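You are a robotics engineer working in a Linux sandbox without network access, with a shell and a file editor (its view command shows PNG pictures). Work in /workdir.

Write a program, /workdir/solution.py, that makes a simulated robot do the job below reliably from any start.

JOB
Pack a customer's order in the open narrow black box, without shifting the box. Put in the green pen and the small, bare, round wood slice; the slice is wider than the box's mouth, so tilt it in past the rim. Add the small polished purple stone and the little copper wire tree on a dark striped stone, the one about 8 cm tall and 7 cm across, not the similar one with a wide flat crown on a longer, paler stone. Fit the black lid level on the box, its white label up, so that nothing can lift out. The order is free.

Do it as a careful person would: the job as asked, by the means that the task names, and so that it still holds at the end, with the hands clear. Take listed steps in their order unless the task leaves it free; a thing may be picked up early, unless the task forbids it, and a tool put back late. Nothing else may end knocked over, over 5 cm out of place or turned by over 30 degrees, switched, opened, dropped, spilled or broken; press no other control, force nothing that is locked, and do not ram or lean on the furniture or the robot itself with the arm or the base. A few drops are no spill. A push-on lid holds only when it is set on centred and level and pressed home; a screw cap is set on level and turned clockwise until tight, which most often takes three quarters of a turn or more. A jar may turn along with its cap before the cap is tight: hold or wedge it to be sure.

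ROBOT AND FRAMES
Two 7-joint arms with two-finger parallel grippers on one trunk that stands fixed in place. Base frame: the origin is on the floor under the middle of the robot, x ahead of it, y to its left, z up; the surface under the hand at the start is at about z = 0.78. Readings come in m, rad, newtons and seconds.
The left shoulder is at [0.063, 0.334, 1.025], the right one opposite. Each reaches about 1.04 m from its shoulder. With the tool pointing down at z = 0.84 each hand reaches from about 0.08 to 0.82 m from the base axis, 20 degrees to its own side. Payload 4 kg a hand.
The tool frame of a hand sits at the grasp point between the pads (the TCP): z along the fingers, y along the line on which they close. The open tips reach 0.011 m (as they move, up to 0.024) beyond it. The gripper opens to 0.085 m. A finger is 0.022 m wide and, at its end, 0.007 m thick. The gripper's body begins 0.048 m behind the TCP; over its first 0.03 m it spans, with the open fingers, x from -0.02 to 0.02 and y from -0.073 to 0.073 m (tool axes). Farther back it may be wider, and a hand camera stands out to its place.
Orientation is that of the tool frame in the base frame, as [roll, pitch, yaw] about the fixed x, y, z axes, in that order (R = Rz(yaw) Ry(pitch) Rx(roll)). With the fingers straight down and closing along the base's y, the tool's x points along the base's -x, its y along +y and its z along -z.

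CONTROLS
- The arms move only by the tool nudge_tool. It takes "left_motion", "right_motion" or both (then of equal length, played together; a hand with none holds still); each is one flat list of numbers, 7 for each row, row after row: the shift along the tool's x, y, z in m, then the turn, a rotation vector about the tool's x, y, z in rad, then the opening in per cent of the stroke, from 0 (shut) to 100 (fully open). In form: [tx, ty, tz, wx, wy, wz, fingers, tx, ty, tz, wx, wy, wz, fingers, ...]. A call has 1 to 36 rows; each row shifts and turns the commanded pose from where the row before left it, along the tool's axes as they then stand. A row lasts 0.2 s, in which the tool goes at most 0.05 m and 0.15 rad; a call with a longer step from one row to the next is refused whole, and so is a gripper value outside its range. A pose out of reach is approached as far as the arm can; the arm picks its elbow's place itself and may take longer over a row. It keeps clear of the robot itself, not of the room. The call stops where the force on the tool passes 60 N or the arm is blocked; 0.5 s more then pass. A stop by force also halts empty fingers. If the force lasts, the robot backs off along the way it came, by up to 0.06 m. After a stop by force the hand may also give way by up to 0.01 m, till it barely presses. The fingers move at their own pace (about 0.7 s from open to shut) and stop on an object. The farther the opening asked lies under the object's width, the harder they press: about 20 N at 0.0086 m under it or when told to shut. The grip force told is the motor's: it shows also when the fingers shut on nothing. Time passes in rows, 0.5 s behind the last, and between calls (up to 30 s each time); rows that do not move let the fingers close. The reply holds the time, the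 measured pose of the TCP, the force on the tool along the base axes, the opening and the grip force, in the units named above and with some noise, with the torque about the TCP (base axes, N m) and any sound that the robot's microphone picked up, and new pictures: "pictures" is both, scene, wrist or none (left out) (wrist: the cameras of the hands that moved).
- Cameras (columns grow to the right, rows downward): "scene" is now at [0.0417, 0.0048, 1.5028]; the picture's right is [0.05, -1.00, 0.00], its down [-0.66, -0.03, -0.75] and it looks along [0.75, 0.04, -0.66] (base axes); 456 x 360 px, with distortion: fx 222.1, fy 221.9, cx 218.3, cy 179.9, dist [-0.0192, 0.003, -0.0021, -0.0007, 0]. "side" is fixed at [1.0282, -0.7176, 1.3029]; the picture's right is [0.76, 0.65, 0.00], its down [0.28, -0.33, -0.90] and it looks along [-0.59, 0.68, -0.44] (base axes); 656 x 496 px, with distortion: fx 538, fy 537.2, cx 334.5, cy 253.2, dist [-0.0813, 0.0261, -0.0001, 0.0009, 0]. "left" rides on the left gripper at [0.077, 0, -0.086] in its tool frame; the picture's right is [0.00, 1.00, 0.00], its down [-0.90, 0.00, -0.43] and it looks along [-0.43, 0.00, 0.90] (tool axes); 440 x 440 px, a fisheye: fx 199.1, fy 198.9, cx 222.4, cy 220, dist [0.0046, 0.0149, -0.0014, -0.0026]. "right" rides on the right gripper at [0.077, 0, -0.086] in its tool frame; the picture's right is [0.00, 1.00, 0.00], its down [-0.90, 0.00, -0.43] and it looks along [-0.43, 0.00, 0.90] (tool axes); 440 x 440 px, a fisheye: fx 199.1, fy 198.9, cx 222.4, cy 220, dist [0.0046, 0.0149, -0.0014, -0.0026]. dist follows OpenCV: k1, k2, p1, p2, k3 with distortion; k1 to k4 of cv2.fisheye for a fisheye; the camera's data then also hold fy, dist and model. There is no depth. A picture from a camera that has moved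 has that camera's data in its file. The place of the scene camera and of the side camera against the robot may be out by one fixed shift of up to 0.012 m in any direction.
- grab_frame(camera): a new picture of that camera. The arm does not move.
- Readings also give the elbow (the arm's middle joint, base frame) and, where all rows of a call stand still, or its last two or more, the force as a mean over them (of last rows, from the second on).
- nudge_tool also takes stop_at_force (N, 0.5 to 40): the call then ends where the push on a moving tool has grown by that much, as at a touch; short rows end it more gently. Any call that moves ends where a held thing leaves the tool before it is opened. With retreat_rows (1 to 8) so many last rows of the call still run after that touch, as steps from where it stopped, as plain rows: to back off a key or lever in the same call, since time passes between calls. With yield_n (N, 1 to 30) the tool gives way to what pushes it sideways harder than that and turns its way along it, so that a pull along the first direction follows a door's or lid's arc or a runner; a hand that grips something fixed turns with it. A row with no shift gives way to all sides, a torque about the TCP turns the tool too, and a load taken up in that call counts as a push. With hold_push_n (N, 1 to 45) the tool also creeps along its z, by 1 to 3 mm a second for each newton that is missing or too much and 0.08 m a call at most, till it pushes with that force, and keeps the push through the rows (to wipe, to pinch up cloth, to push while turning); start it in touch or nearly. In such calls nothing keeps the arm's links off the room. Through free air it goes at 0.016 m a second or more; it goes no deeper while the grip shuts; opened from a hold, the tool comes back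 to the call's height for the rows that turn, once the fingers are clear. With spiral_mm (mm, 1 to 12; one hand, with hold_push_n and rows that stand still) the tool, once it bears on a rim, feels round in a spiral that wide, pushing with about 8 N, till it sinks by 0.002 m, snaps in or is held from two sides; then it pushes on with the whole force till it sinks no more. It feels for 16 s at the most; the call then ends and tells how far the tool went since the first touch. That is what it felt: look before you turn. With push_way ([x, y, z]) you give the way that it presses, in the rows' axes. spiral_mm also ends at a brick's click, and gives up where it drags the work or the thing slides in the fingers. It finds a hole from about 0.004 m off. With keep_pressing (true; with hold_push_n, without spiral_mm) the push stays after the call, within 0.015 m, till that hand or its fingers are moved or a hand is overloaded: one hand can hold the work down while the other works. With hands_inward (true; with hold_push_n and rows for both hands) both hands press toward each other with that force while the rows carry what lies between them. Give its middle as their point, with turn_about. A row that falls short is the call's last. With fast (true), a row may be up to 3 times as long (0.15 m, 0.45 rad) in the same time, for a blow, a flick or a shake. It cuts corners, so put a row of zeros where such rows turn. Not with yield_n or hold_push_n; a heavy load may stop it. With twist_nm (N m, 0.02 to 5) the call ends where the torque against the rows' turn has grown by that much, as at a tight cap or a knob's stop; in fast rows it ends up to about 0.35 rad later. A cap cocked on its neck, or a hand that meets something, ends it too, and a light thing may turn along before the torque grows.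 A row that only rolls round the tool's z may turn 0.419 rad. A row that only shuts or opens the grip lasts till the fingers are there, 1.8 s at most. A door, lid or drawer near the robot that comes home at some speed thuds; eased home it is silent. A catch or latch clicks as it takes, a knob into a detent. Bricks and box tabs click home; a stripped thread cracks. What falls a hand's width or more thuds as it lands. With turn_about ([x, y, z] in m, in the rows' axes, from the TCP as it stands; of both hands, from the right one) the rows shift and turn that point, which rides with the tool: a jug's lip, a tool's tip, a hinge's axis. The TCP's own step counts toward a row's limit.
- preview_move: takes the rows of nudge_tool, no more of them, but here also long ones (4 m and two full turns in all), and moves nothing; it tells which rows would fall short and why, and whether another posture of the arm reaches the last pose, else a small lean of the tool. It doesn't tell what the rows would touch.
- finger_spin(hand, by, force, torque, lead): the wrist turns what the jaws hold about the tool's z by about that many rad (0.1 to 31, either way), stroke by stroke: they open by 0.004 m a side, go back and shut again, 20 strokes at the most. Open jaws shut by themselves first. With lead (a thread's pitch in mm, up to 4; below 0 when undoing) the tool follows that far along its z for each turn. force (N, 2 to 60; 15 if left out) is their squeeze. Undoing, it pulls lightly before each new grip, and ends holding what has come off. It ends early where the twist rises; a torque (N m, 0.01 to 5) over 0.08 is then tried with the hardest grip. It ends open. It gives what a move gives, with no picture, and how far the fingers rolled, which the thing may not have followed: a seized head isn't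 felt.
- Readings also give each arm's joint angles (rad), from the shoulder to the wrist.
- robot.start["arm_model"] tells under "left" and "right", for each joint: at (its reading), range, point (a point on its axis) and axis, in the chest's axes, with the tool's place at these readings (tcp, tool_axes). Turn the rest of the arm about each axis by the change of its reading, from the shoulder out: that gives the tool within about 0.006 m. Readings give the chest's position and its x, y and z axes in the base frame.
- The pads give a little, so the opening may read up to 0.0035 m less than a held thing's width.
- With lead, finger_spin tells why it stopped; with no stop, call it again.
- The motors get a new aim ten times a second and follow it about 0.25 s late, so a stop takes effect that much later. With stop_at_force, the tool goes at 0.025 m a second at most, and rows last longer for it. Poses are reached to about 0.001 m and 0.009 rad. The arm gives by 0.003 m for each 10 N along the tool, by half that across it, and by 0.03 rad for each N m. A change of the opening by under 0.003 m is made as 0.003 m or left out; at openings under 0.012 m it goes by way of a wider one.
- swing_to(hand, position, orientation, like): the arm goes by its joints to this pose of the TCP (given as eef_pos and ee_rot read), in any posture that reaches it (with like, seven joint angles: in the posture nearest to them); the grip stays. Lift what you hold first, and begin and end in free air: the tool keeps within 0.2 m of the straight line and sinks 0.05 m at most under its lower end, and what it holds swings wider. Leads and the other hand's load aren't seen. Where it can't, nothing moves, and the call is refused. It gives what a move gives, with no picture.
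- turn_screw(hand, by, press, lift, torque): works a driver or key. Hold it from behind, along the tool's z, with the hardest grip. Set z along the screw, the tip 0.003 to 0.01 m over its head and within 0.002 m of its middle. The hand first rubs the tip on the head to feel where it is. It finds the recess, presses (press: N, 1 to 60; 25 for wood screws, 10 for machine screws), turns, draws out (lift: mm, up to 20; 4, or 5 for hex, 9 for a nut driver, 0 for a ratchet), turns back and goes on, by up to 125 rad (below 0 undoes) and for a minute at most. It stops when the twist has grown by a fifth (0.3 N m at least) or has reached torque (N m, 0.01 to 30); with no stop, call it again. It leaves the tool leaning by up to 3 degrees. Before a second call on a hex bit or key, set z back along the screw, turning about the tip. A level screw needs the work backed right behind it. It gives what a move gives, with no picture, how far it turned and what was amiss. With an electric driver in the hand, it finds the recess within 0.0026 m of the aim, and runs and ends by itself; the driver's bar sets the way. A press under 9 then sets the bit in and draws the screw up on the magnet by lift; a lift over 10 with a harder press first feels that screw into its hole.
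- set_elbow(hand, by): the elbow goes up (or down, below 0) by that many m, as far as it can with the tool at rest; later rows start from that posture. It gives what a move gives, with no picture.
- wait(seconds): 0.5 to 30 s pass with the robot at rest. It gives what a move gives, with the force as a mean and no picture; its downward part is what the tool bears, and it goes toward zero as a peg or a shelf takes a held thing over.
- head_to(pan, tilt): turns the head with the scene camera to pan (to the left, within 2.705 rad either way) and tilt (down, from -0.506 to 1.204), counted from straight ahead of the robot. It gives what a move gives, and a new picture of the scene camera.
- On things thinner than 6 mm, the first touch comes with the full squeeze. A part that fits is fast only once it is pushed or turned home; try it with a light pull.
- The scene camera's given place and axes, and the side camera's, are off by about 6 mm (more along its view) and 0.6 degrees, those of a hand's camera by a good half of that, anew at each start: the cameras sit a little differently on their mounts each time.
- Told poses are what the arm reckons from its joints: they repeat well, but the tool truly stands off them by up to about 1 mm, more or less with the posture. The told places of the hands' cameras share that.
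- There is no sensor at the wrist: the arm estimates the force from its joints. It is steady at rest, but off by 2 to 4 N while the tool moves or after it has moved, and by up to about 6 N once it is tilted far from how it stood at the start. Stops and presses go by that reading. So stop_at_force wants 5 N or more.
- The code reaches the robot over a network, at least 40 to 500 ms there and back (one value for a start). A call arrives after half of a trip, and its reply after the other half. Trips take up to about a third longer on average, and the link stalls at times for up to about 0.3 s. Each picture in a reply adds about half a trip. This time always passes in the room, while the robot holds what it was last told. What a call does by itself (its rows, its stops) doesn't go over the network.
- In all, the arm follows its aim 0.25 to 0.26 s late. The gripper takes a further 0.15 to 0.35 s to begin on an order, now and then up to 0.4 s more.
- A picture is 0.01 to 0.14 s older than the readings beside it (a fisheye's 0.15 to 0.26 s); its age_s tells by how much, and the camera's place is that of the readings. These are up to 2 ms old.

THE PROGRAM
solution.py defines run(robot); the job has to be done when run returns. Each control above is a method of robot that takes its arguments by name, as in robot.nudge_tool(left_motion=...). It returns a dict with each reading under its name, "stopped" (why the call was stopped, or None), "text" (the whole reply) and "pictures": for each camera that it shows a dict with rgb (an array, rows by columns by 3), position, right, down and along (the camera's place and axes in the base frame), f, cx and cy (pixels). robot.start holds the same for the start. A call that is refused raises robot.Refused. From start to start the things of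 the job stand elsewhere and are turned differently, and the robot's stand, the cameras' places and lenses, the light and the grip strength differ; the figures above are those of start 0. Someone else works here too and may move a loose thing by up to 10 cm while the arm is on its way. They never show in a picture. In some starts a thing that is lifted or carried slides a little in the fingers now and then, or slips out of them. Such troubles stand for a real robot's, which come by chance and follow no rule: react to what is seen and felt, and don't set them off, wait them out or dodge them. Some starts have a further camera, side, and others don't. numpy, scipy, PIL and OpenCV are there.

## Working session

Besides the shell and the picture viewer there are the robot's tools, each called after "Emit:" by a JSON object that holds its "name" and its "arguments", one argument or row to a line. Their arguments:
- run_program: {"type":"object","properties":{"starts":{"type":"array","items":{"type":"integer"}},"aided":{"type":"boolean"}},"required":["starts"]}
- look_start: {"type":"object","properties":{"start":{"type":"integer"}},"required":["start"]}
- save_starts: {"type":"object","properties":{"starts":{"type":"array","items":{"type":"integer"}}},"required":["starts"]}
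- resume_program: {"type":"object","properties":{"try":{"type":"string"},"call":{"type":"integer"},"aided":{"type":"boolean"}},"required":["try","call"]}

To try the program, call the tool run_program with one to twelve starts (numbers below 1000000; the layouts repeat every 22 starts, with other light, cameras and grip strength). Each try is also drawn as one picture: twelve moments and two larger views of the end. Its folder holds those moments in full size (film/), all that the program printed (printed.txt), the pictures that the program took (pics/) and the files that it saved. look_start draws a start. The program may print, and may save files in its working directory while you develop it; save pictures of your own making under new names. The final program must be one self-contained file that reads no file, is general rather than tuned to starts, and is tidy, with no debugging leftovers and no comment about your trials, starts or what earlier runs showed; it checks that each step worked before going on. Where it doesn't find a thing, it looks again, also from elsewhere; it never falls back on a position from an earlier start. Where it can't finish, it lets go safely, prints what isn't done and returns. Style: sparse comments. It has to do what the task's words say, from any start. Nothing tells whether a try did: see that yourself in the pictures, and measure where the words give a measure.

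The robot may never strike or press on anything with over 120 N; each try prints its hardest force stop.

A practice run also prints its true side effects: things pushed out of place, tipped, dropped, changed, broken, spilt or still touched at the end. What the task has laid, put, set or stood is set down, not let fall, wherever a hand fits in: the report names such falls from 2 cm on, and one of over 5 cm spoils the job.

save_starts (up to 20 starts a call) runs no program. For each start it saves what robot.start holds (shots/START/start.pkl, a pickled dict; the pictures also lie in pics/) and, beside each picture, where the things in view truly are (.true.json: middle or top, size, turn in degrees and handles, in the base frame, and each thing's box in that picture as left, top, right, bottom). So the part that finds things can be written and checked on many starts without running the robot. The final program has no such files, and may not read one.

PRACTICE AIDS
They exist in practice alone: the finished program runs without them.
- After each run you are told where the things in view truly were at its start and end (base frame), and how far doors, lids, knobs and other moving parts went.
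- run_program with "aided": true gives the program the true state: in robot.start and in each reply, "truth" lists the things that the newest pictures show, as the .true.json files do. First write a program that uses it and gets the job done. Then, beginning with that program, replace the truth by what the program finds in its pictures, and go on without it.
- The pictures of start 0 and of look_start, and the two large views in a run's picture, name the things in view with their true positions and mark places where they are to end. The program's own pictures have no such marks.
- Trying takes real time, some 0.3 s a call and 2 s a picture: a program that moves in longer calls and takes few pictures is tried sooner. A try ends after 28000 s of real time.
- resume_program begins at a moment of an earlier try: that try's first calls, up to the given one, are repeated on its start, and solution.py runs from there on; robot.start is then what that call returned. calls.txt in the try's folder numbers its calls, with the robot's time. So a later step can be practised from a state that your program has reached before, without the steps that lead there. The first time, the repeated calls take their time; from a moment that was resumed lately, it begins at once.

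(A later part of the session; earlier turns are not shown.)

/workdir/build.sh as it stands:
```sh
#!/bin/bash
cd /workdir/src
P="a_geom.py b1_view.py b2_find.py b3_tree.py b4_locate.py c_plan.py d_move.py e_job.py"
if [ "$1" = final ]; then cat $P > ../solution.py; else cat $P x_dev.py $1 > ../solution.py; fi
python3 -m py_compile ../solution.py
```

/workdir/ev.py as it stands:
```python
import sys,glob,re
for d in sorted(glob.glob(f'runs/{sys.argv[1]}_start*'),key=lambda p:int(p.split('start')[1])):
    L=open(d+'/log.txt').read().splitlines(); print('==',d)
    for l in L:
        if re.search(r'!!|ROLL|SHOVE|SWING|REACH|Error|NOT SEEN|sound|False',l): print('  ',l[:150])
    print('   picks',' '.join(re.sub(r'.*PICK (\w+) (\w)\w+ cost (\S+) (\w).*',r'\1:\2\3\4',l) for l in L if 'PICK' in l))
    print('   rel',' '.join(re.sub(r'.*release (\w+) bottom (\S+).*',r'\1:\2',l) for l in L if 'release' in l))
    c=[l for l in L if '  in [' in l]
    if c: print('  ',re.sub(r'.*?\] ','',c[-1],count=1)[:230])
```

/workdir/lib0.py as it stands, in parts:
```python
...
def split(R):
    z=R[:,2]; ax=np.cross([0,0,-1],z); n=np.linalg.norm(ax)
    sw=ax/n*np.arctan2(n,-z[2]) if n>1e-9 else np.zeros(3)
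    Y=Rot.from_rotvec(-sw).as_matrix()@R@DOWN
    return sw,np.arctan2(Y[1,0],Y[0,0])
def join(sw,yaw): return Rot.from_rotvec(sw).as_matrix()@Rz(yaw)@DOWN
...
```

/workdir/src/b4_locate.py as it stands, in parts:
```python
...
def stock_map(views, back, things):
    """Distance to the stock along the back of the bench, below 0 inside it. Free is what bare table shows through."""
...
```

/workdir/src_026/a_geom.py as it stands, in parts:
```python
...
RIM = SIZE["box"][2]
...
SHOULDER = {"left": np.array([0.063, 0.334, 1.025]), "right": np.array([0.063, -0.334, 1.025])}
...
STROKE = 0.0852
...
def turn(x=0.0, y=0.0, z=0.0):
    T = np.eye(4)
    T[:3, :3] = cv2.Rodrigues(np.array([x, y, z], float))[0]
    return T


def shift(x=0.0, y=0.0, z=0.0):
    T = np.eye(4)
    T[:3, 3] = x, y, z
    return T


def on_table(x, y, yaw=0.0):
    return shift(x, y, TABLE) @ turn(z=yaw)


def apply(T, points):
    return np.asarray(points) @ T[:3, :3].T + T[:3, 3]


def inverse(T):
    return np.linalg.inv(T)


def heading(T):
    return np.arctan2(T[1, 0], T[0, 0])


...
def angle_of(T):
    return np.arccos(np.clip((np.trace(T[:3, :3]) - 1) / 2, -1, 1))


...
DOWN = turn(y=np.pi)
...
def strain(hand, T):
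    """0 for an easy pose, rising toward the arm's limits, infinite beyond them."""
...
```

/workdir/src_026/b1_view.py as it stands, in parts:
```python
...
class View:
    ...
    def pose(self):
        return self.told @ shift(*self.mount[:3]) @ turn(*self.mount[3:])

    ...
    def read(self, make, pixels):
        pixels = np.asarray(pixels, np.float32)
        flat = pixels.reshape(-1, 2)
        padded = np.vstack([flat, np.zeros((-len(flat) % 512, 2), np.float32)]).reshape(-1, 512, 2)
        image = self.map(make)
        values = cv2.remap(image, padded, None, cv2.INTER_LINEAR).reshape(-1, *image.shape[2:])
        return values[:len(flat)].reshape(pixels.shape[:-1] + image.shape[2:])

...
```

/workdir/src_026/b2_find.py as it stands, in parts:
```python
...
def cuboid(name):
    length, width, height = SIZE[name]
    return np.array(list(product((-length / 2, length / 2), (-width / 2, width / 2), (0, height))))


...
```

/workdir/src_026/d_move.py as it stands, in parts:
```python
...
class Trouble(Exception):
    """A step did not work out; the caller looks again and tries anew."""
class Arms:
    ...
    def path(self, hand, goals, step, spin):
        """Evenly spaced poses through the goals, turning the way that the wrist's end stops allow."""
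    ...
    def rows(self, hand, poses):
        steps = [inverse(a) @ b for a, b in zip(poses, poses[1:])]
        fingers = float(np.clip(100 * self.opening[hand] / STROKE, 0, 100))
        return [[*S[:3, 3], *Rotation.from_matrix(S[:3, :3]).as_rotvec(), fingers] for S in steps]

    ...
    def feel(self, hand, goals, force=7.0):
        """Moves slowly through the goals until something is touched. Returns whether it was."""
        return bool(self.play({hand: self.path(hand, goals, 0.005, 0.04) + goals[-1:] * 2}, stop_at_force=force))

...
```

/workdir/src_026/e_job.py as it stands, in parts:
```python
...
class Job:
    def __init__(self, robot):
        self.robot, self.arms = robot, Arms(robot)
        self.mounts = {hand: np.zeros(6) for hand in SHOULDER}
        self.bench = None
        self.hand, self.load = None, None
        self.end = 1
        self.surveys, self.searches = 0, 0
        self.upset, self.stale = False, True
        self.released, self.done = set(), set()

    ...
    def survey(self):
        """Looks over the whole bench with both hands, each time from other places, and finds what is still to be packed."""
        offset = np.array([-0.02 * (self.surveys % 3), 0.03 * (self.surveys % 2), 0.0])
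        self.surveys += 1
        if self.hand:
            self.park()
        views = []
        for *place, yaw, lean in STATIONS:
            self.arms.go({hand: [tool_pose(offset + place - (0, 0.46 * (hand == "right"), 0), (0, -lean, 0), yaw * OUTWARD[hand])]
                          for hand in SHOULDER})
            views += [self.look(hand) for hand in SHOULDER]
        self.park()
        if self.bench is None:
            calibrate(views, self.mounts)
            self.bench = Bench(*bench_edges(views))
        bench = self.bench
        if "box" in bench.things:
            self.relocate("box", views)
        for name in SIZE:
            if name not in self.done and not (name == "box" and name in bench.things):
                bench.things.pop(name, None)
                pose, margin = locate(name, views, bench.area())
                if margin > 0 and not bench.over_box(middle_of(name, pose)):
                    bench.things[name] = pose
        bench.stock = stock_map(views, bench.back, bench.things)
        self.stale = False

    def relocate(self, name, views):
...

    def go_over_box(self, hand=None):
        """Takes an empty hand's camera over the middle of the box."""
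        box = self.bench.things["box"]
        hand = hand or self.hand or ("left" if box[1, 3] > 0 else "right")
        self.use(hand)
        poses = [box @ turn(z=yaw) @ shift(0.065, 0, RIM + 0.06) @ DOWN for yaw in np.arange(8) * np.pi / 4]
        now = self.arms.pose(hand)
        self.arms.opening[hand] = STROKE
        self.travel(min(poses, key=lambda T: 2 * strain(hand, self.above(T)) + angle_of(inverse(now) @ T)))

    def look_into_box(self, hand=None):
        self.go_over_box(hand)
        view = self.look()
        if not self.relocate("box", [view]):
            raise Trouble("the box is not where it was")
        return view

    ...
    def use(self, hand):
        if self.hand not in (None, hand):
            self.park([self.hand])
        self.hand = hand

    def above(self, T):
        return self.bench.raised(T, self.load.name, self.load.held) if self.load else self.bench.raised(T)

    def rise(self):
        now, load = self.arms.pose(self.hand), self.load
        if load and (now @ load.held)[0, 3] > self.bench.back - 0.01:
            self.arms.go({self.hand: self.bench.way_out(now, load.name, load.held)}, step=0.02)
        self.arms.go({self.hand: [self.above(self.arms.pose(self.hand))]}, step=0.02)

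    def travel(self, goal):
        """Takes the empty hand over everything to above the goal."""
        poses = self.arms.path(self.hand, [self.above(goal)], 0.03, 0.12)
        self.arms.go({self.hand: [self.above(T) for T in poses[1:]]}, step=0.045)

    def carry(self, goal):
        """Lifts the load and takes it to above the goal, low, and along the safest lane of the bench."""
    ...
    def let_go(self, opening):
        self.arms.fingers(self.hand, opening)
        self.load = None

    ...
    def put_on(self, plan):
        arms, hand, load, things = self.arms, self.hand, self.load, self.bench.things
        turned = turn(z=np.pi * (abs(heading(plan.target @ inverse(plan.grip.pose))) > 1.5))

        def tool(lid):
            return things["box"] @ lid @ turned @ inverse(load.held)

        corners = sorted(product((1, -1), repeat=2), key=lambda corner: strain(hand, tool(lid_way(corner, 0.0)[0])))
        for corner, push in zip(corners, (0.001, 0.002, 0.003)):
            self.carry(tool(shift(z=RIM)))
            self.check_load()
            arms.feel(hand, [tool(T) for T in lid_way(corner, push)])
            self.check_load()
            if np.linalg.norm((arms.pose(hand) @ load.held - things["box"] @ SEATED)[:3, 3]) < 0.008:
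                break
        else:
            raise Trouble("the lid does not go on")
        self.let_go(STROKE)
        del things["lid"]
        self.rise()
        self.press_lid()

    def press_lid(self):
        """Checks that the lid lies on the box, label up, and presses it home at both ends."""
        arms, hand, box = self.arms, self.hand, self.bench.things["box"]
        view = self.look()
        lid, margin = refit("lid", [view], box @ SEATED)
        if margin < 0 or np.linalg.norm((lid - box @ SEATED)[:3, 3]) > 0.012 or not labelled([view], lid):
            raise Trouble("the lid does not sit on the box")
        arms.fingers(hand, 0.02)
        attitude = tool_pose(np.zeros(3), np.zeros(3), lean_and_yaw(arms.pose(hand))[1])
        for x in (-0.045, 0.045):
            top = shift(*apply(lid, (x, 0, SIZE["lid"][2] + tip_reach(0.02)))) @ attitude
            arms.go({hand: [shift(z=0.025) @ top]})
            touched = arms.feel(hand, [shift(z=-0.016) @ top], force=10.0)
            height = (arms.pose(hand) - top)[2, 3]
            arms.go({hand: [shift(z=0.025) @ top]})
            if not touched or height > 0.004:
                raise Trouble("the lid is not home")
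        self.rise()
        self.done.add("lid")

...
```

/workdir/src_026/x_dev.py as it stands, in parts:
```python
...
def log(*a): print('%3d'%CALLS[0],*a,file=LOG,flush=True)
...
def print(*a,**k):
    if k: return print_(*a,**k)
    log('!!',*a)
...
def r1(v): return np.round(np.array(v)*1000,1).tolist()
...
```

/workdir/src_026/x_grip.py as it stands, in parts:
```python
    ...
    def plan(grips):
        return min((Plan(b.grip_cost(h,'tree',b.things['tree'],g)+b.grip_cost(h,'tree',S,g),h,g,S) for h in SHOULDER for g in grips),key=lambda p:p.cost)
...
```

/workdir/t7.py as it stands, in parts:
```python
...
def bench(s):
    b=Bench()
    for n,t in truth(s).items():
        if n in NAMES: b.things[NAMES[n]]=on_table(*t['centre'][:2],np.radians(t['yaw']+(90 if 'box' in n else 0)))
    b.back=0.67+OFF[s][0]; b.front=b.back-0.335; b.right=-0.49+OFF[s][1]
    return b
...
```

```bash
cd /workdir && python3 - <<'E'
p='src/e_job.py'; s=open(p).read()
s=s.replace('''        self.bench = None
        self.hand, self.load''','''        self.bench, self.home = None, None
        self.hand, self.load''')
s=s.replace('''        bench.stock = stock_map(views, bench.back, bench.things)
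''','''        bench.stock = stock_map(views, bench.back, bench.things)
        self.home = bench.things.get("box") if self.home is None else self.home
''')
s=s.replace('''            raise Trouble("the lid does not go on")
        self.let_go(STROKE)
''','''            raise Trouble("the lid does not go on")
        self.slide_back()
        self.let_go(STROKE)
''')
s=s.replace('''    def press_lid(self):''','''    def slide_back(self):
        """With the seated lid still in hand, returns a box that was nudged by mishap to where it stood."""
        arms, things = self.arms, self.bench.things
        if 0.008 < np.linalg.norm(apply(self.home - things["box"], cuboid("box")), axis=1).max() < 0.045:
            print("The box was nudged; sliding it back.")
            held = inverse(arms.pose(self.hand)) @ things["box"]
            arms.feel(self.hand, [shift(z=0.001) @ self.home @ inverse(held)])
            box = arms.pose(self.hand) @ held
            things["box"] = on_table(*box[:2, 3], heading(box))

    def press_lid(self):''')
open(p,'w').write(s)
E
cat src/x_drop.py; grep -n "lid" runs/027_start24/log.txt | head -3; sed -n 146,171p runs/027_start24/trace.txt | cut -c1-130
```

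```text
def fit6(V,centre,tilt,yaw):
    out=[]
    for az in range(0,360,6):
        T=turn(y=-np.radians(tilt))@turn(z=-np.radians(az))@shift(z=-0.0395)
        for dy in (0,-10,10):
            U=shift(*centre)@turn(z=np.radians(yaw+dy)-heading(T))@T
            pr=[TreeProbe(v,U,every=2) for v in V]; out.append((np.atleast_1d(tree_scores(pr,[[U]]*len(pr)))[0],U))
    res=[]
    for s,T in sorted(out,key=lambda o:-o[0])[:3]:
        place=lambda m,v=None: T@shift(*m[:3])@shift(z=.02)@turn(*m[3:]/LEVER)@shift(z=-.02)
        m,q=fit_tree(V,place,np.full(6,0.004)); res.append((q,place(m)))
    return max(res,key=lambda r:r[0])
SETS=[]
def _run(robot):
    j=Job(robot); j.survey(); rng=np.random.default_rng(int(robot.start['left_eef_pos'][0]*1e4)); b=j.bench; a=j.arms
    for it in range(26):
        try:
            if j.upset: j.recover()
            robot.grab_frame(camera='scene'); t=TRUTH['tree']; c=np.array(t['centre'])
            if c[2]<0.75: break
            b.things['tree']=on_table(*c[:2],np.radians(t['yaw']))
            if t['tilt']>8:
                h='left' if c[1]>0 else 'right'; j.use(h); a.opening[h]=STROKE; V=[]
                for yaw in (1.3,2.3,3.3,4.3,5.0):
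                    T=tool_pose((*c[:2],0.9),np.zeros(3),yaw*OUTWARD[h])@shift(x=-0.0)
                    if strain(h,b.raised(T))<9: j.travel(T); V.append(j.look())
                t=TRUTH['tree']; q,T=fit6(V,t['centre'],t['tilt'],t['yaw']); up=T[2,:3]
                log('REST true tilt',t['tilt'],'zc',t['centre'][2],'fit q %.2f tilt %.0f az %.0f zc %.1f'%(q,np.degrees(np.arccos(up[2])),np.degrees(np.arctan2(up[1],up[0])),(middle_of('tree',T)[2]-TABLE)*1000),np.round(c[:2],2))
                SETS.append((T,t,[s['call'] for s in SHOTS[-len(V):]])); pickle.dump(SETS,open('sets.pkl','wb'))
                b.things['tree']=T; ENOUGH['tree']=0.45
                p=b.shifting_plan('tree',1); log('plan',p.cost,p.hand and upright(p.target))
                j.pick('tree',p); j.set_down(p.target,p.grip.opening); j.look(); log('AFTER',TRUTH['tree']['tilt'],terr('tree',p.target))
            else:
                p=b.stop_over('tree',shifting_grips('tree'),np.eye(4),lambda s:40*abs(s[0,3]-(b.front+b.back)/2)-20*min(b.room(apply(s,thing_points('tree')),'tree'),0.12)+3)
                j.pick('tree',p); g=shift(z=0.12)@p.target@inverse(j.load.held); a.go({j.hand:[shift(z=0.1)@a.pose(j.hand),g]})
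                d=rng.uniform(-1,1,2)*0.03; g2=shift(*d,0)@g@turn(*rng.normal(0,0.12,3)); a.opening[j.hand]=STROKE
                a.play({j.hand:a.path(j.hand,[g2,g2,g2],0.012,0.1)}); j.load=None; robot.wait(seconds=2); robot.grab_frame(camera='scene'); t=TRUTH['tree']
                log('DROP tilt',t['tilt'],'moved',r1(np.array(t['centre'][:2])-p.target[:2,3]))
        except Trouble as e:
            log('!!',e); j.upset=True
1: 30 survey [ 0.38   0.714 -0.43 ] {'box': [0.55, 0.05], 'lid': [0.456, 0.253], 'pen': [0.434, -0.027], 'stone': [0.456, -0.403], 'slice': [0.638, -0.023], 'tree': [0.665, 0.094]}
11: 48   inhand pen True q 0.85 gap 0.0120 slid [0, 1, 0] 1° TRUE slide [0, 0, -1] tilt 26/26
22: 65   inhand stone True q 0.55 gap 0.0221 slid [0, 0, 0] 0° TRUE slide [-1, 0, -1] tilt 20/20
146 grab_ t0.0
147 nudge t332.4 l rows 15 f85.2 pos [0.4571, 0.2535, 0.9286] gap 0.0853 grip 0.2 F [0.0, -0.1, -0.3] q [-0.28, 0.44, -0.65, 1.82,
148 grab_ t0.0
149 nudge t337.0 l rows 19 f85.2 pos [0.4558, 0.2537, 0.8482] gap 0.0853 grip 0.0 F [0.4, -0.8, 0.2] q [-0.2, 0.56, -0.55, 1.93, 0
150 grab_ t0.0
151 nudge t340.0 l rows 11 f85.2 pos [0.4556, 0.2545, 0.8106] gap 0.0853 grip 0.1 F [-0.5, -1.0, -0.1] q [-0.16, 0.63, -0.5, 1.96,
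152 nudge t341.4 l rows 4 f85.2 pos [0.4558, 0.2544, 0.8034] gap 0.0853 grip 0.1 F [0.0, 0.4, 0.9] q [-0.15, 0.65, -0.49, 1.96, 0.
153 nudge t343.1 l rows 2 f72.0 pos [0.456, 0.2544, 0.8038] gap 0.0743 grip 6.6 F [0.2, 0.5, 1.4] q [-0.15, 0.65, -0.49, 1.96, 0.4
154 grab_ t0.0
155 nudge t345.1 l rows 6 f72.0 pos [0.4553, 0.2543, 0.8526] gap 0.0743 grip 6.1 F [-0.4, -0.5, -1.3] q [-0.21, 0.56, -0.56, 1.92,
156 nudge t349.9 l rows 21 f72.0 pos [0.5449, 0.0359, 0.9137] gap 0.0743 grip 6.1 F [-0.1, 0.6, 0.3] q [0.26, 0.79, -0.56, 1.23, 0
157 grab_ t0.0
158 nudge t356.2 l rows 28 f72.0 pos [0.5447, 0.037, 0.8745] gap 0.0748 grip 11.4 F [-0.2, 1.1, 2.0] q [0.26, 0.83, -0.56, 1.29, 0
159 grab_ t0.0
160 nudge t357.8 l rows 2 f85.2 pos [0.5447, 0.037, 0.8745] gap 0.0853 grip 0.0 F [-0.5, 0.8, 0.5] q [0.26, 0.83, -0.56, 1.29, 0.4
161 nudge t359.6 l rows 6 f85.2 pos [0.545, 0.0372, 0.93] gap 0.0853 grip 0.0 F [0.9, 0.3, 0.1] q [0.26, 0.78, -0.58, 1.2, 0.41, 1
162 grab_ t0.0
163 nudge t361.5 l rows 2 f20.0 pos [0.5449, 0.0372, 0.9299] gap 0.0195 grip 0.1 F [1.0, 0.1, 0.0] q [0.26, 0.78, -0.58, 1.2, 0.41
164 nudge t363.1 l rows 5 f20.0 pos [0.544, -0.0081, 0.9296] gap 0.0195 grip 0.0 F [-0.5, -0.5, -0.1] q [0.36, 0.83, -0.56, 1.09, 
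165 nudge t365.6 l rows 11 f20.0 pos [0.5449, -0.0084, 0.9031] gap 0.0195 grip 0.3 F [-0.1, 0.2, 3.2] q [0.36, 0.85, -0.55, 1.13, 
166 nudge t367.0 l rows 4 f20.0 pos [0.5444, -0.0079, 0.9293] gap 0.0195 grip 0.0 F [-0.3, 0.3, -0.7] q [0.36, 0.83, -0.56, 1.09, 
167 nudge t368.9 l rows 6 f20.0 pos [0.5431, 0.0816, 0.9299] gap 0.0195 grip 0.1 F [0.4, -0.7, -0.3] q [0.17, 0.72, -0.57, 1.31, 0
168 nudge t371.5 l rows 11 f20.0 pos [0.5443, 0.0814, 0.9033] gap 0.0195 grip 0.1 F [-1.0, 1.0, 2.0] q [0.17, 0.75, -0.56, 1.34, 0
169 nudge t372.9 l rows 4 f20.0 pos [0.5434, 0.0812, 0.9286] gap 0.0195 grip 0.1 F [0.0, 1.1, -0.4] q [0.17, 0.72, -0.57, 1.31, 0.
170 nudge t374.3 l rows 4 f20.0 pos [0.5432, 0.0814, 0.9305] gap 0.0195 grip 0.0 F [-0.9, 0.3, -0.5] q [0.17, 0.72, -0.57, 1.3, 0.
171 nudge t379.3 l rows 22 f85.2 pos [0.3631, 0.6812, 1.0008] gap 0.0853 grip 0.0 F [0.7, 0.9, 0.1] q [-0.79, 0.4, 0.1, 1.49, -0.0
```

```bash
cd /workdir && cat > src/x_lid.py <<'E'

RNG=[None]; DROPS=[6]
_put_on=Job.put_on
def put_on(j,plan):
    if DROPS[0]>0:
        DROPS[0]-=1
        if RNG[0] is None: RNG[0]=np.random.default_rng(int(j.robot.start['left_eef_pos'][0]*1e4))
        a,h,load,things=j.arms,j.hand,j.load,j.bench.things
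        turned = turn(z=np.pi * (abs(heading(plan.target @ inverse(plan.grip.pose))) > 1.5))
        goal=things['box']@shift(z=RIM)@turned@inverse(load.held)
        j.rise(); got=[]; go=a.go; a.go=lambda g,**k:got.append(g[h]); j.carry(goal); del a.go
        P=a.path(h,got[-1],0.025,0.13); k=RNG[0].integers(len(P)//3,len(P)+1)
        R=a.rows(h,(P+P[-1:]*3)[:k+2])
        for r in R[max(k-2,0):]: r[-1]=100.0
        for f in range(0,len(R),36): a.state=j.robot.nudge_tool(**{h+'_motion':[float(v) for r in R[f:f+36] for v in r]})
        a.opening[h]=STROKE; a.state=j.robot.wait(seconds=1.5); j.robot.grab_frame(camera='scene'); t=TRUTH['lid']; b=TRUTH['box']
        log('!! DROP',k,len(P),'lid in box frame',r1(apply(inverse(things['box']),t['centre'])),'tilt',t['tilt'],'yaw %.0f'%((t['yaw']-b['yaw']+90)%180-90),'box',r1(apply(inverse(things['box']),b['centre'])[:2]),b['tilt'])
        raise Trouble('test drop')
    _put_on(j,plan)
Job.put_on=put_on
E
./build.sh x_lid.py
```

```text
(no output)
```

Emit:
{"name": "run_program", "arguments": {
  "starts": [19,21,23,24,26,27],
  "aided": true
}}

```text
start 19: the program ran to its end; ended at 1099 s after 651 calls; force stops 0; side effects: box black lid was dropped, not set down; picture: runs/028_start19/film.png
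truly, at the start (base frame, m): pen middle [0.562, -0.242, 0.785], turned -178.0 degrees; black packing box middle [0.556, 0.089, 0.828], turned 69.0 degrees; small wood slice middle [0.542, -0.147, 0.787], turned -98.0 degrees; little copper tree middle [0.614, -0.048, 0.82], turned -129.0 degrees; tumbled amethyst middle [0.566, -0.301, 0.787], turned -66.0 degrees; black packing box lid middle [0.482, 0.297, 0.794], turned 91.0 degrees; garnet chip tree middle [0.762, -0.141, 0.821], turned -90.0 degrees
truly, at the end (base frame, m): pen middle [0.548, 0.075, 0.788], turned 151.0 degrees; black packing box middle [0.555, 0.089, 0.828], turned 70.0 degrees; small wood slice middle [0.526, 0.095, 0.814], turned -38.0 degrees; little copper tree middle [0.593, 0.082, 0.827], turned 129.0 degrees; tumbled amethyst middle [0.492, 0.088, 0.794], turned 153.0 degrees; black packing box lid middle [0.546, 0.216, 0.794], turned -109.0 degrees

start 21: the program ran to its end; ended at 1218 s after 651 calls; force stops 0; side effects: none; picture: runs/028_start21/film.png
truly, at the start (base frame, m): pen middle [0.45, -0.247, 0.785], turned 18.0 degrees; black packing box middle [0.4, 0.026, 0.828], turned 109.0 degrees; small wood slice middle [0.434, -0.384, 0.787], turned 179.0 degrees; little copper tree middle [0.598, 0.038, 0.82], turned -97.0 degrees; tumbled amethyst middle [0.517, -0.126, 0.787], turned 40.0 degrees; black packing box lid middle [0.501, 0.438, 0.794], turned 49.0 degrees
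truly, at the end (base frame, m): 
truly, parts that move: bead scale tare button slides from 0 (shut) to 2 (open) mm: -0 at the start, -0 to -0 on the way, -0 at the end

start 23: the program ran to its end; ended at 1168 s after 680 calls; force stops 0; side effects: box black lid was dropped, not set down; picture: runs/028_start23/film.png
truly, at the start (base frame, m): pen middle [0.502, -0.057, 0.785], turned 137.0 degrees; black packing box middle [0.492, 0.283, 0.828], turned -17.0 degrees; small wood slice middle [0.63, -0.13, 0.787], turned 175.0 degrees; little copper tree middle [0.665, 0.058, 0.82], turned 1.0 degrees; tumbled amethyst middle [0.45, -0.321, 0.787], turned -99.0 degrees; black packing box lid middle [0.5, 0.111, 0.794], turned -78.0 degrees
truly, at the end (base frame, m): pen middle [0.476, 0.281, 0.788], turned -106.0 degrees; black packing box middle [0.492, 0.283, 0.828], turned -17.0 degrees; small wood slice middle [0.5, 0.313, 0.81], turned 138.0 degrees; little copper tree middle [0.485, 0.25, 0.833], turned 65.0 degrees; tumbled amethyst middle [0.505, 0.338, 0.796], turned -39.0 degrees; black packing box lid middle [0.545, 0.136, 0.794], turned 127.0 degrees

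start 24: the program ran to its end; ended at 1190 s after 677 calls; force stops 0; side effects: box black lid was dropped, not set down; picture: runs/028_start24/film.png
truly, at the start (base frame, m): pen middle [0.434, -0.027, 0.785], turned 31.0 degrees; black packing box middle [0.55, 0.05, 0.828], turned 0.0 degrees; small wood slice middle [0.639, -0.023, 0.787], turned -75.0 degrees; little copper tree middle [0.666, 0.094, 0.82], turned -141.0 degrees; tumbled amethyst middle [0.454, -0.404, 0.787], turned -37.0 degrees; black packing box lid middle [0.458, 0.254, 0.794], turned 9.0 degrees
truly, at the end (base frame, m):

start 26: the program ran to its end; ended at 1262 s after 725 calls; force stops 0; side effects: box black lid was dropped, not set down; picture: runs/028_start26/film.png
truly, at the start (base frame, m): pen middle [0.537, -0.123, 0.785], turned -94.0 degrees; black packing box middle [0.428, 0.058, 0.828], turned -7.0 degrees; small wood slice middle [0.632, -0.1, 0.787], turned -70.0 degrees; little copper tree middle [0.554, 0.038, 0.82], turned -102.0 degrees; tumbled amethyst middle [0.533, -0.262, 0.787], turned 50.0 degrees; black packing box lid middle [0.58, 0.227, 0.794], turned 136.0 degrees
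truly, at the end (base frame, m):

start 27: the program ran to its end; ended at 1202 s after 657 calls; force stops 0; side effects: box black lid was dropped, not set down; picture: runs/028_start27/film.png
truly, at the start (base frame, m): pen middle [0.606, -0.251, 0.785], turned 108.0 degrees; black packing box middle [0.633, 0.026, 0.828], turned -147.0 degrees; small wood slice middle [0.474, 0.018, 0.787], turned 138.0 degrees; little copper tree middle [0.811, 0.096, 0.82], turned -90.0 degrees; tumbled amethyst middle [0.668, -0.203, 0.787], turned 72.0 degrees; black packing box lid middle [0.585, 0.255, 0.794], turned 80.0 degrees
truly, at the end (base frame, m): pen middle [0.613, -0.007, 0.79], turned 119.0 degrees; black packing box middle [0.628, 0.004, 0.828], turned -144.0 degrees; small wood slice middle [0.648, -0.023, 0.809], turned 110.0 degrees; little copper tree middle [0.612, 0.034, 0.829], turned -75.0 degrees; tumbled amethyst middle [0.653, -0.04, 0.791], turned -152.0 degrees; black packing box lid middle [0.663, 0.135, 0.794], turned -131.0 degrees
```

```bash
cd /workdir && python3 ev.py 028 | grep -v '^   rel\|^   pen \|^   picks\|test drop' | cut -c1-140
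```

```text
== runs/028_start19
   114 !! DROP 15 19 lid in box frame [52.8, -116.5, 14.0] tilt 180 yaw 1 box [0.4, -0.5] 0
   150 !! lid: the lid's label is not up
   185 !! lid: the lid's label is not up
   222 !! lid: the lid's label is not up
   257 !! lid: the lid's label is not up
   294 !! lid: the lid's label is not up
   329 !! lid: the lid's label is not up
   364 !! lid: the lid's label is not up
   400 !! lid: the lid's label is not up
   435 !! lid: the lid's label is not up
   470 !! lid: the lid's label is not up
   507 !! lid: the lid's label is not up
   542 !! lid: the lid's label is not up
   577 !! lid: the lid's label is not up
   613 !! lid: the lid's label is not up
   648 !! lid: the lid's label is not up
   651 !! Not done: lid
== runs/028_start21
   113 !! DROP 25 29 lid in box frame [64.7, 99.0, 14.0] tilt 180 yaw -3 box [1.4, 0.2] 0
   145 SHOVE lid right -4.0 [[0.33, 0.086, 0.808], [0.427, 0.142, 0.808]]
   185 !! lid: the lid's label is not up
   220 !! lid: the lid's label is not up
   256 !! lid: the lid's label is not up
   292 !! lid: the lid's label is not up
   328 !! lid: the lid's label is not up
   363 !! lid: the lid's label is not up
   400 !! lid: the lid's label is not up
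   435 !! lid: the lid's label is not up
   470 !! lid: the lid's label is not up
   506 !! lid: the lid's label is not up
   541 !! lid: the lid's label is not up
   577 !! lid: the lid's label is not up
   612 !! lid: the lid's label is not up
   648 !! lid: the lid's label is not up
   651 !! Not done: lid
== runs/028_start23
   145 !! DROP 8 14 lid in box frame [-123.1, -96.7, 14.0] tilt 180 yaw -36 box [1.0, -1.7] 0
   180 !! lid: the lid's label is not up
   215 !! lid: the lid's label is not up
   250 !! lid: the lid's label is not up
   286 !! lid: the lid's label is not up
   321 !! lid: the lid's label is not up
   356 !! lid: the lid's label is not up
   391 !! lid: the lid's label is not up
   427 !! lid: the lid's label is not up
   463 !! lid: the lid's label is not up
   498 !! lid: the lid's label is not up
   534 !! lid: the lid's label is not up
   570    REACH right goal [0.511 0.345 0.937] z [ 0.  0. -1.] x [-0.3  -0.95 -0.  ] posture [0.84 1.7  0.99 6.  ] miss 0.136 [ 0.91  1.24  
   570 !! lid: a pose was out of reach
   606    REACH right goal [0.51  0.346 0.937] z [ 0.  0. -1.] x [-0.3  -0.95 -0.  ] posture [0.84 1.7  0.99 6.01] miss 0.137 [ 0.91  1.25  
   606 !! lid: a pose was out of reach
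   643 !! lid: the lid's label is not up
   677    REACH right goal [0.511 0.344 0.937] z [ 0.  0. -1.] x [-0.3  -0.95 -0.  ] posture [0.84 1.7  0.99 6.  ] miss 0.137 [ 0.91  1.23  
   677 !! lid: a pose was out of reach
   680 !! Not done: lid
== runs/028_start24
   142 !! DROP 12 17 lid in box frame [86.7, 58.8, 41.0] tilt 111 yaw -9 box [0.1, -2.3] 0
   177 !! lid: the lid's label is not up
   212 !! lid: the lid's label is not up
   249 !! lid: the lid's label is not up
   284 !! lid: the lid's label is not up
   319 !! lid: the lid's label is not up
   354 !! lid: the lid's label is not up
   390 !! lid: the lid's label is not up
   426 !! lid: the lid's label is not up
   461 !! lid: the lid's label is not up
   496 !! lid: the lid's label is not up
   532 !! lid: the lid's label is not up
   567 !! lid: the lid's label is not up
   602 !! lid: the lid's label is not up
   638 !! lid: the lid's label is not up
   674 !! lid: the lid's label is not up
   677 !! Not done: lid
== runs/028_start26
    49   see stone False true off [-46.2, 54.0, 0.0] -2.6° tilt 0/0
    49 !! stone: the stone is not where it was
    90 !! stone: stopped in row 11 (right hand): the held thing left the tool; the commanded pose is now the measured one
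   187 !! DROP 8 16 lid in box frame [189.7, -126.6, 122.0] tilt 0 yaw -36 box [0.7, -1.5] 0
   223 !! lid: the lid's label is not up
   259 !! lid: the lid's label is not up
   295 !! lid: the lid's label is not up
   330 !! lid: the lid's label is not up
   365 !! lid: the lid's label is not up
   402 !! lid: the lid's label is not up
   437 !! lid: the lid's label is not up
   473 !! lid: the lid's label is not up
   508 !! lid: the lid's label is not up
   543 !! lid: the lid's label is not up
   579 !! lid: the lid's label is not up
   615 !! lid: the lid's label is not up
   651 !! lid: the lid's label is not up
   686 !! lid: the lid's label is not up
   722 !! lid: the lid's label is not up
   725 !! Not done: lid
== runs/028_start27
   130 !! DROP 9 17 lid in box frame [127.0, -54.2, 14.0] tilt 0 yaw 30 box [-0.2, -2.1] 0
   175 !! DROP 3 9 lid in box frame [105.3, -46.0, 14.0] tilt 0 yaw 33 box [-16.2, 12.5] 0
   212 !! lid: the lid has moved
   228 !! DROP 10 14 lid in box frame [85.6, -107.0, 14.0] tilt 180 yaw 13 box [-0.1, -1.9] 0
   264 !! lid: the lid's label is not up
   300 !! lid: the lid's label is not up
   336 !! lid: the lid's label is not up
   371 !! lid: the lid's label is not up
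   405 !! lid: the lid does not sit on the box
   442 !! lid: the lid's label is not up
   477 !! lid: the lid's label is not up
   513 !! lid: the lid's label is not up
   548 !! lid: the lid's label is not up
   584 !! lid: the lid's label is not up
   617 !! lid: the lid does not sit on the box
   654 !! lid: the lid's label is not up
   657 !! Not done: lid
```

```bash
cd /workdir && python3 - <<'E'
p='src/e_job.py'; s=open(p).read()
old=s[s.index('    def go_over_box('):s.index('    def look_into_box(')]
new='''    def go_over_box(self, wanted=None):
        """Takes an empty hand's camera over the middle of the box."""
        def cost(hand, T):
            swing = angle_of(inverse(self.arms.pose(hand)) @ T)
            return 2 * strain(hand, self.above(T)) + swing + 5 * (hand != (wanted or self.hand))

        box = self.bench.things["box"]
        poses = [box @ turn(z=yaw) @ shift(0.065, 0, RIM + 0.06) @ DOWN for yaw in np.arange(8) * np.pi / 4]
        hand, pose = min(product(SHOULDER, poses), key=lambda option: cost(*option))
        self.use(hand)
        self.arms.opening[hand] = STROKE
        self.travel(pose)

'''
s=s.replace(old,new); open(p,'w').write(s)
E
cat > ev2.py <<'E'
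import sys,glob,re,pickle,numpy as np
for d in sorted(glob.glob(f'runs/{sys.argv[1]}_start*'),key=lambda p:int(p.split('start')[1])):
    L=open(d+'/log.txt').read().splitlines(); o=[]
    for l in L:
        if 'order is packed' in l: continue
        if re.search(r'!!|ROLL|SHOVE|SWING|REACH|Error|NOT SEEN|sound|inhand \w+ False',l):
            l=re.sub(r'stopped in row \d+ \(\w+ hand\): ','',l.strip()); l=l.replace('the held thing left the tool; the commanded pose is now the measured one','SLIP').replace('!! ','')[:80]
            if not o or o[-1]!=l: o.append(l)
    print(d.split('_')[1],'OK' if 'order is packed' in L[-1] else 'FAIL',' | '.join(o))
E
./build.sh
```

```text
(no output)
```

Emit:
{"name": "run_program", "arguments": {
  "starts": [24,30,31,32,33,34,35,36,37,38,39,40],
  "aided": true
}}

```text
start 24: the program ran to its end; ended at 345 s after 155 calls; force stops 0; side effects: none; picture: runs/029_start24/film.png
truly, at the start (base frame, m): pen middle [0.434, -0.027, 0.785], turned 31.0 degrees; black packing box middle [0.55, 0.05, 0.828], turned 0.0 degrees; small wood slice middle [0.639, -0.023, 0.787], turned -75.0 degrees; little copper tree middle [0.666, 0.094, 0.82], turned -141.0 degrees; tumbled amethyst middle [0.454, -0.404, 0.787], turned -37.0 degrees; black packing box lid middle [0.458, 0.254, 0.794], turned 9.0 degrees
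truly, at the end (base frame, m): pen middle [0.551, 0.055, 0.788], turned 83.0 degrees; black packing box middle [0.549, 0.049, 0.828], turned 0.0 degrees; small wood slice middle [0.548, 0.021, 0.81], turned -114.0 degrees; little copper tree middle [0.542, 0.089, 0.831], turned -121.0 degrees; tumbled amethyst middle [0.569, -0.016, 0.792], turned 68.0 degrees; black packing box lid middle [0.548, 0.049, 0.866], turned 0.0 degrees

start 30: the program ran to its end; ended at 316 s after 143 calls; force stops 0; side effects: none; picture: runs/029_start30/film.png
truly, at the start (base frame, m): pen middle [0.619, -0.201, 0.785], turned 10.0 degrees; black packing box middle [0.432, 0.096, 0.828], turned -6.0 degrees; small wood slice middle [0.558, -0.05, 0.787], turned 26.0 degrees; little copper tree middle [0.761, 0.096, 0.82], turned -90.0 degrees; tumbled amethyst middle [0.442, -0.042, 0.787], turned 78.0 degrees; black packing box lid middle [0.455, 0.378, 0.794], turned 84.0 degrees; garnet chip tree middle [0.762, -0.091, 0.821], turned -90.0 degrees; small bead plant middle [0.742, 0.014, 0.815], turned -90.0 degrees; amber chip tree middle [0.794, -0.169, 0.862], turned -90.0 degrees; bead lavender pot middle [0.757, -0.227, 0.833], turned -90.0 degrees
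truly, at the end (base frame, m): pen middle [0.413, 0.091, 0.788], turned -89.0 degrees; black packing box middle [0.431, 0.095, 0.828], turned -6.0 degrees; small wood slice middle [0.434, 0.125, 0.809], turned -12.0 degrees; little copper tree middle [0.43, 0.061, 0.833], turned 75.0 degrees; tumbled amethyst middle [0.43, 0.151, 0.793], turned 161.0 degrees; black packing box lid middle [0.431, 0.094, 0.866], turned -6.0 degrees

start 31: the program ran to its end; ended at 341 s after 165 calls; force stops 0; side effects: none; picture: runs/029_start31/film.png
truly, at the start (base frame, m): pen middle [0.5, -0.108, 0.785], turned 49.0 degrees; black packing box middle [0.425, 0.083, 0.828], turned 22.0 degrees; small wood slice middle [0.588, -0.238, 0.787], turned 170.0 degrees; little copper tree middle [0.602, 0.028, 0.82], turned 119.0 degrees; tumbled amethyst middle [0.481, -0.334, 0.787], turned -42.0 degrees; black packing box lid middle [0.559, 0.438, 0.794], turned -104.0 degrees
truly, at the end (base frame, m): pen middle [0.417, 0.074, 0.788], turned -71.0 degrees; black packing box middle [0.427, 0.084, 0.828], turned 22.0 degrees; small wood slice middle [0.412, 0.108, 0.814], turned -172.0 degrees; little copper tree middle [0.442, 0.052, 0.833], turned 102.0 degrees; tumbled amethyst middle [0.423, 0.151, 0.795], turned -90.0 degrees; black packing box lid middle [0.427, 0.083, 0.866], turned -158.0 degrees

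start 32: the program ran to its end; ended at 698 s after 271 calls; force stops 0; side effects: none; picture: runs/029_start32/film.png
truly, at the start (base frame, m): pen middle [0.566, -0.295, 0.785], turned 42.0 degrees; black packing box middle [0.627, 0.096, 0.828], turned -2.0 degrees; small wood slice middle [0.597, -0.138, 0.787], turned -24.0 degrees; little copper tree middle [0.761, 0.046, 0.82], turned -90.0 degrees; tumbled amethyst middle [0.454, -0.291, 0.787], turned -129.0 degrees; black packing box lid middle [0.479, 0.366, 0.794], turned -53.0 degrees; trailing bead plant middle [0.753, 0.253, 0.837], turned -90.0 degrees
truly, at the end (base frame, m): pen middle [0.616, 0.091, 0.788], turned 75.0 degrees; black packing box middle [0.627, 0.097, 0.828], turned -2.0 degrees; small wood slice middle [0.628, 0.129, 0.81], turned -168.0 degrees; little copper tree middle [0.633, 0.054, 0.827], turned 55.0 degrees; tumbled amethyst middle [0.612, 0.15, 0.791], turned -14.0 degrees; black packing box lid middle [0.626, 0.097, 0.866], turned -2.0 degrees

start 33: the program ran to its end; ended at 423 s after 151 calls; force stops 0; side effects: none; picture: runs/029_start33/film.png
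truly, at the start (base frame, m): pen middle [0.617, -0.209, 0.785], turned 48.0 degrees; black packing box middle [0.627, 0.054, 0.828], turned 164.0 degrees; small wood slice middle [0.59, -0.331, 0.787], turned -17.0 degrees; little copper tree middle [0.761, 0.096, 0.82], turned -90.0 degrees; tumbled amethyst middle [0.667, -0.327, 0.787], turned 7.0 degrees; black packing box lid middle [0.55, 0.384, 0.794], turned -6.0 degrees
truly, at the end (base frame, m): pen middle [0.608, 0.059, 0.789], turned 81.0 degrees; black packing box middle [0.629, 0.055, 0.828], turned 164.0 degrees; small wood slice middle [0.641, 0.077, 0.815], turned -122.0 degrees; little copper tree middle [0.623, 0.021, 0.832], turned 63.0 degrees; tumbled amethyst middle [0.649, 0.105, 0.791], turned 176.0 degrees; black packing box lid middle [0.629, 0.054, 0.866], turned -16.0 degrees; tree pendant in its resin mould middle [0.755, 0.655, 0.786], turned -90.0 degrees

start 34: the program ran to its end; ended at 340 s after 129 calls; force stops 0; side effects: none; picture: runs/029_start34/film.png
truly, at the start (base frame, m): pen middle [0.434, -0.168, 0.785], turned 17.0 degrees; black packing box middle [0.438, 0.058, 0.828], turned -133.0 degrees; small wood slice middle [0.588, -0.223, 0.787], turned 43.0 degrees; little copper tree middle [0.59, 0.043, 0.82], turned -60.0 degrees; tumbled amethyst middle [0.446, -0.283, 0.787], turned -150.0 degrees; black packing box lid middle [0.592, 0.438, 0.794], turned 90.0 degrees; trailing bead plant middle [0.753, 0.253, 0.837], turned -90.0 degrees; flat copper tree middle [0.758, 0.139, 0.821], turned -90.0 degrees
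truly, at the end (base frame, m): pen middle [0.432, 0.041, 0.788], turned -43.0 degrees; black packing box middle [0.439, 0.057, 0.828], turned -133.0 degrees; small wood slice middle [0.417, 0.077, 0.81], turned -152.0 degrees; little copper tree middle [0.472, 0.032, 0.83], turned 116.0 degrees; tumbled amethyst middle [0.394, 0.1, 0.791], turned -126.0 degrees; black packing box lid middle [0.438, 0.057, 0.866], turned 47.0 degrees

start 35: the program ran to its end; ended at 316 s after 129 calls; force stops 0; side effects: none; picture: runs/029_start35/film.png
truly, at the start (base frame, m): pen middle [0.427, -0.39, 0.785], turned -83.0 degrees; black packing box middle [0.586, -0.017, 0.828], turned 79.0 degrees; small wood slice middle [0.442, -0.237, 0.787], turned -23.0 degrees; little copper tree middle [0.617, 0.182, 0.82], turned 29.0 degrees; tumbled amethyst middle [0.62, -0.319, 0.787], turned 75.0 degrees; black packing box lid middle [0.416, 0.251, 0.794], turned 176.0 degrees
truly, at the end (base frame, m): pen middle [0.588, -0.032, 0.788], turned -19.0 degrees; black packing box middle [0.589, -0.016, 0.828], turned 79.0 degrees; small wood slice middle [0.62, -0.026, 0.813], turned 17.0 degrees; little copper tree middle [0.554, -0.004, 0.831], turned -27.0 degrees; tumbled amethyst middle [0.657, -0.026, 0.792], turned 84.0 degrees; black packing box lid middle [0.589, -0.017, 0.866], turned 79.0 degrees

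start 36: the program ran to its end; ended at 497 s after 228 calls; force stops 0; side effects: none; picture: runs/029_start36/film.png
truly, at the start (base frame, m): pen middle [0.543, -0.02, 0.785], turned -166.0 degrees; black packing box middle [0.567, 0.085, 0.828], turned 116.0 degrees; small wood slice middle [0.505, -0.182, 0.787], turned 6.0 degrees; little copper tree middle [0.811, 0.046, 0.82], turned -90.0 degrees; tumbled amethyst middle [0.628, -0.407, 0.787], turned 22.0 degrees; black packing box lid middle [0.493, 0.355, 0.794], turned 6.0 degrees
truly, at the end (base frame, m): pen middle [0.56, 0.078, 0.789], turned 43.0 degrees; black packing box middle [0.566, 0.084, 0.828], turned 117.0 degrees; small wood slice middle [0.592, 0.1, 0.811], turned 68.0 degrees; little copper tree middle [0.527, 0.071, 0.83], turned 5.0 degrees; tumbled amethyst middle [0.613, 0.112, 0.795], turned -58.0 degrees; black packing box lid middle [0.566, 0.084, 0.866], turned 117.0 degrees

start 37: the program ran to its end; ended at 355 s after 166 calls; force stops 0; side effects: none; picture: runs/029_start37/film.png
truly, at the start (base frame, m): pen middle [0.5, -0.012, 0.785], turned -167.0 degrees; black packing box middle [0.438, 0.138, 0.828], turned -169.0 degrees; small wood slice middle [0.579, -0.341, 0.787], turned -123.0 degrees; little copper tree middle [0.571, 0.213, 0.82], turned -163.0 degrees; tumbled amethyst middle [0.364, -0.263, 0.787], turned -105.0 degrees; black packing box lid middle [0.421, 0.415, 0.794], turned 73.0 degrees; garnet chip tree middle [0.712, -0.091, 0.821], turned -90.0 degrees; amber chip tree middle [0.744, -0.169, 0.862], turned -90.0 degrees; bead lavender pot middle [0.707, -0.227, 0.833], turned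 -90.0 degrees; jade carving middle [0.72, -0.308, 0.854], turned -90.0 degrees; small bead plant middle [0.692, 0.014, 0.815], turned -90.0 degrees; black chip tree middle [0.776, -0.037, 0.838], turned -90.0 degrees
truly, at the end (base frame, m): pen middle [0.43, 0.142, 0.788], turned -98.0 degrees; black packing box middle [0.438, 0.138, 0.828], turned -169.0 degrees; small wood slice middle [0.444, 0.108, 0.81], turned -103.0 degrees; little copper tree middle [0.427, 0.175, 0.833], turned -97.0 degrees; tumbled amethyst middle [0.442, 0.098, 0.793], turned -23.0 degrees; black packing box lid middle [0.438, 0.138, 0.866], turned 11.0 degrees; tree pendant in its resin mould middle [0.705, 0.655, 0.786], turned -90.0 degrees

start 38: the program ran to its end; ended at 402 s after 187 calls; force stops 0; side effects: none; picture: runs/029_start38/film.png
truly, at the start (base frame, m): pen middle [0.535, -0.051, 0.785], turned -177.0 degrees; black packing box middle [0.501, 0.087, 0.828], turned 166.0 degrees; small wood slice middle [0.661, 0.067, 0.787], turned -100.0 degrees; little copper tree middle [0.811, 0.096, 0.82], turned -90.0 degrees; tumbled amethyst middle [0.675, -0.091, 0.787], turned 141.0 degrees; black packing box lid middle [0.532, 0.271, 0.794], turned 60.0 degrees
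truly, at the end (base frame, m): pen middle [0.492, 0.085, 0.788], turned 60.0 degrees; black packing box middle [0.501, 0.085, 0.828], turned 166.0 degrees; small wood slice middle [0.508, 0.113, 0.81], turned -10.0 degrees; little copper tree middle [0.494, 0.048, 0.831], turned 65.0 degrees; tumbled amethyst middle [0.515, 0.149, 0.794], turned -159.0 degrees; black packing box lid middle [0.5, 0.085, 0.866], turned -14.0 degrees

start 39: the program ran to its end; ended at 427 s after 210 calls; force stops 0; side effects: none; picture: runs/029_start39/film.png
truly, at the start (base frame, m): pen middle [0.452, -0.355, 0.785], turned -23.0 degrees; black packing box middle [0.47, 0.231, 0.828], turned 32.0 degrees; small wood slice middle [0.426, -0.047, 0.787], turned 21.0 degrees; little copper tree middle [0.632, 0.056, 0.82], turned -91.0 degrees; tumbled amethyst middle [0.653, -0.103, 0.787], turned 75.0 degrees; black packing box lid middle [0.514, 0.448, 0.794], turned 51.0 degrees; trailing bead plant middle [0.753, 0.253, 0.837], turned -90.0 degrees
truly, at the end (base frame, m): pen middle [0.466, 0.234, 0.789], turned 115.0 degrees; black packing box middle [0.471, 0.23, 0.828], turned 32.0 degrees; small wood slice middle [0.485, 0.197, 0.822], turned -31.0 degrees; little copper tree middle [0.458, 0.266, 0.832], turned -77.0 degrees; tumbled amethyst middle [0.504, 0.217, 0.792], turned 116.0 degrees; black packing box lid middle [0.471, 0.23, 0.866], turned 32.0 degrees

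start 40: the program ran to its end; ended at 294 s after 127 calls; force stops 0; side effects: none; picture: runs/029_start40/film.png
truly, at the start (base frame, m): pen middle [0.469, -0.121, 0.785], turned -55.0 degrees; black packing box middle [0.494, 0.118, 0.828], turned -147.0 degrees; small wood slice middle [0.525, -0.25, 0.787], turned 157.0 degrees; little copper tree middle [0.581, -0.098, 0.82], turned -176.0 degrees; tumbled amethyst middle [0.445, -0.397, 0.787], turned 151.0 degrees; black packing box lid middle [0.435, 0.319, 0.794], turned 44.0 degrees; flat copper tree middle [0.708, 0.139, 0.821], turned -90.0 degrees; trailing bead plant middle [0.703, 0.253, 0.837], turned -90.0 degrees; small bead plant middle [0.692, -0.035, 0.815], turned -90.0 degrees; garnet chip tree middle [0.712, -0.141, 0.821], turned -90.0 degrees; amber chip tree middle [0.744, -0.219, 0.862], turned -90.0 degrees; bead lavender pot middle [0.707, -0.277, 0.833], turned -90.0 degrees; jade carving middle [0.72, -0.358, 0.854], turned -90.0 degrees; lime bead wisteria middle [0.812, 0.106, 0.85], turned -90.0 degrees; mixed chip tree middle [0.81, 0.233, 0.843], turned -90.0 degrees; white pitted pebble middle [0.718, -0.359, 0.822], turned -90.0 degrees
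truly, at the end (base frame, m): pen middle [0.474, 0.101, 0.788], turned -59.0 degrees; black packing box middle [0.494, 0.115, 0.828], turned -147.0 degrees; small wood slice middle [0.477, 0.139, 0.81], turned -173.0 degrees; little copper tree middle [0.519, 0.086, 0.826], turned 100.0 degrees; tumbled amethyst middle [0.459, 0.168, 0.791], turned -157.0 degrees; black packing box lid middle [0.493, 0.114, 0.866], turned 33.0 degrees; tree pendant in its resin mould middle [0.705, 0.605, 0.786], turned -90.0 degrees
```

```bash
cd /workdir && python3 ev2.py 029
```

```text
start24 OK 
start30 OK 
start31 OK 73 slice: SLIP
start32 OK 91 slice: SLIP | 134 slice: SLIP | 179 tree: SLIP | 212 SHOVE tree None inf None | 258 The box was nudged; sliding it back.
start33 OK 33 pen: the pen has moved | 91 SHOVE tree None inf None
start34 OK 
start35 OK 
start36 OK 39 pen: the fingers missed the pen | 151 tree: SLIP
start37 OK 39 pen: SLIP
start38 OK 39 pen: the fingers missed the pen
start39 OK 75 slice: SLIP | 117 slice: SLIP | 197 The box was nudged; sliding it back.
start40 OK 
```

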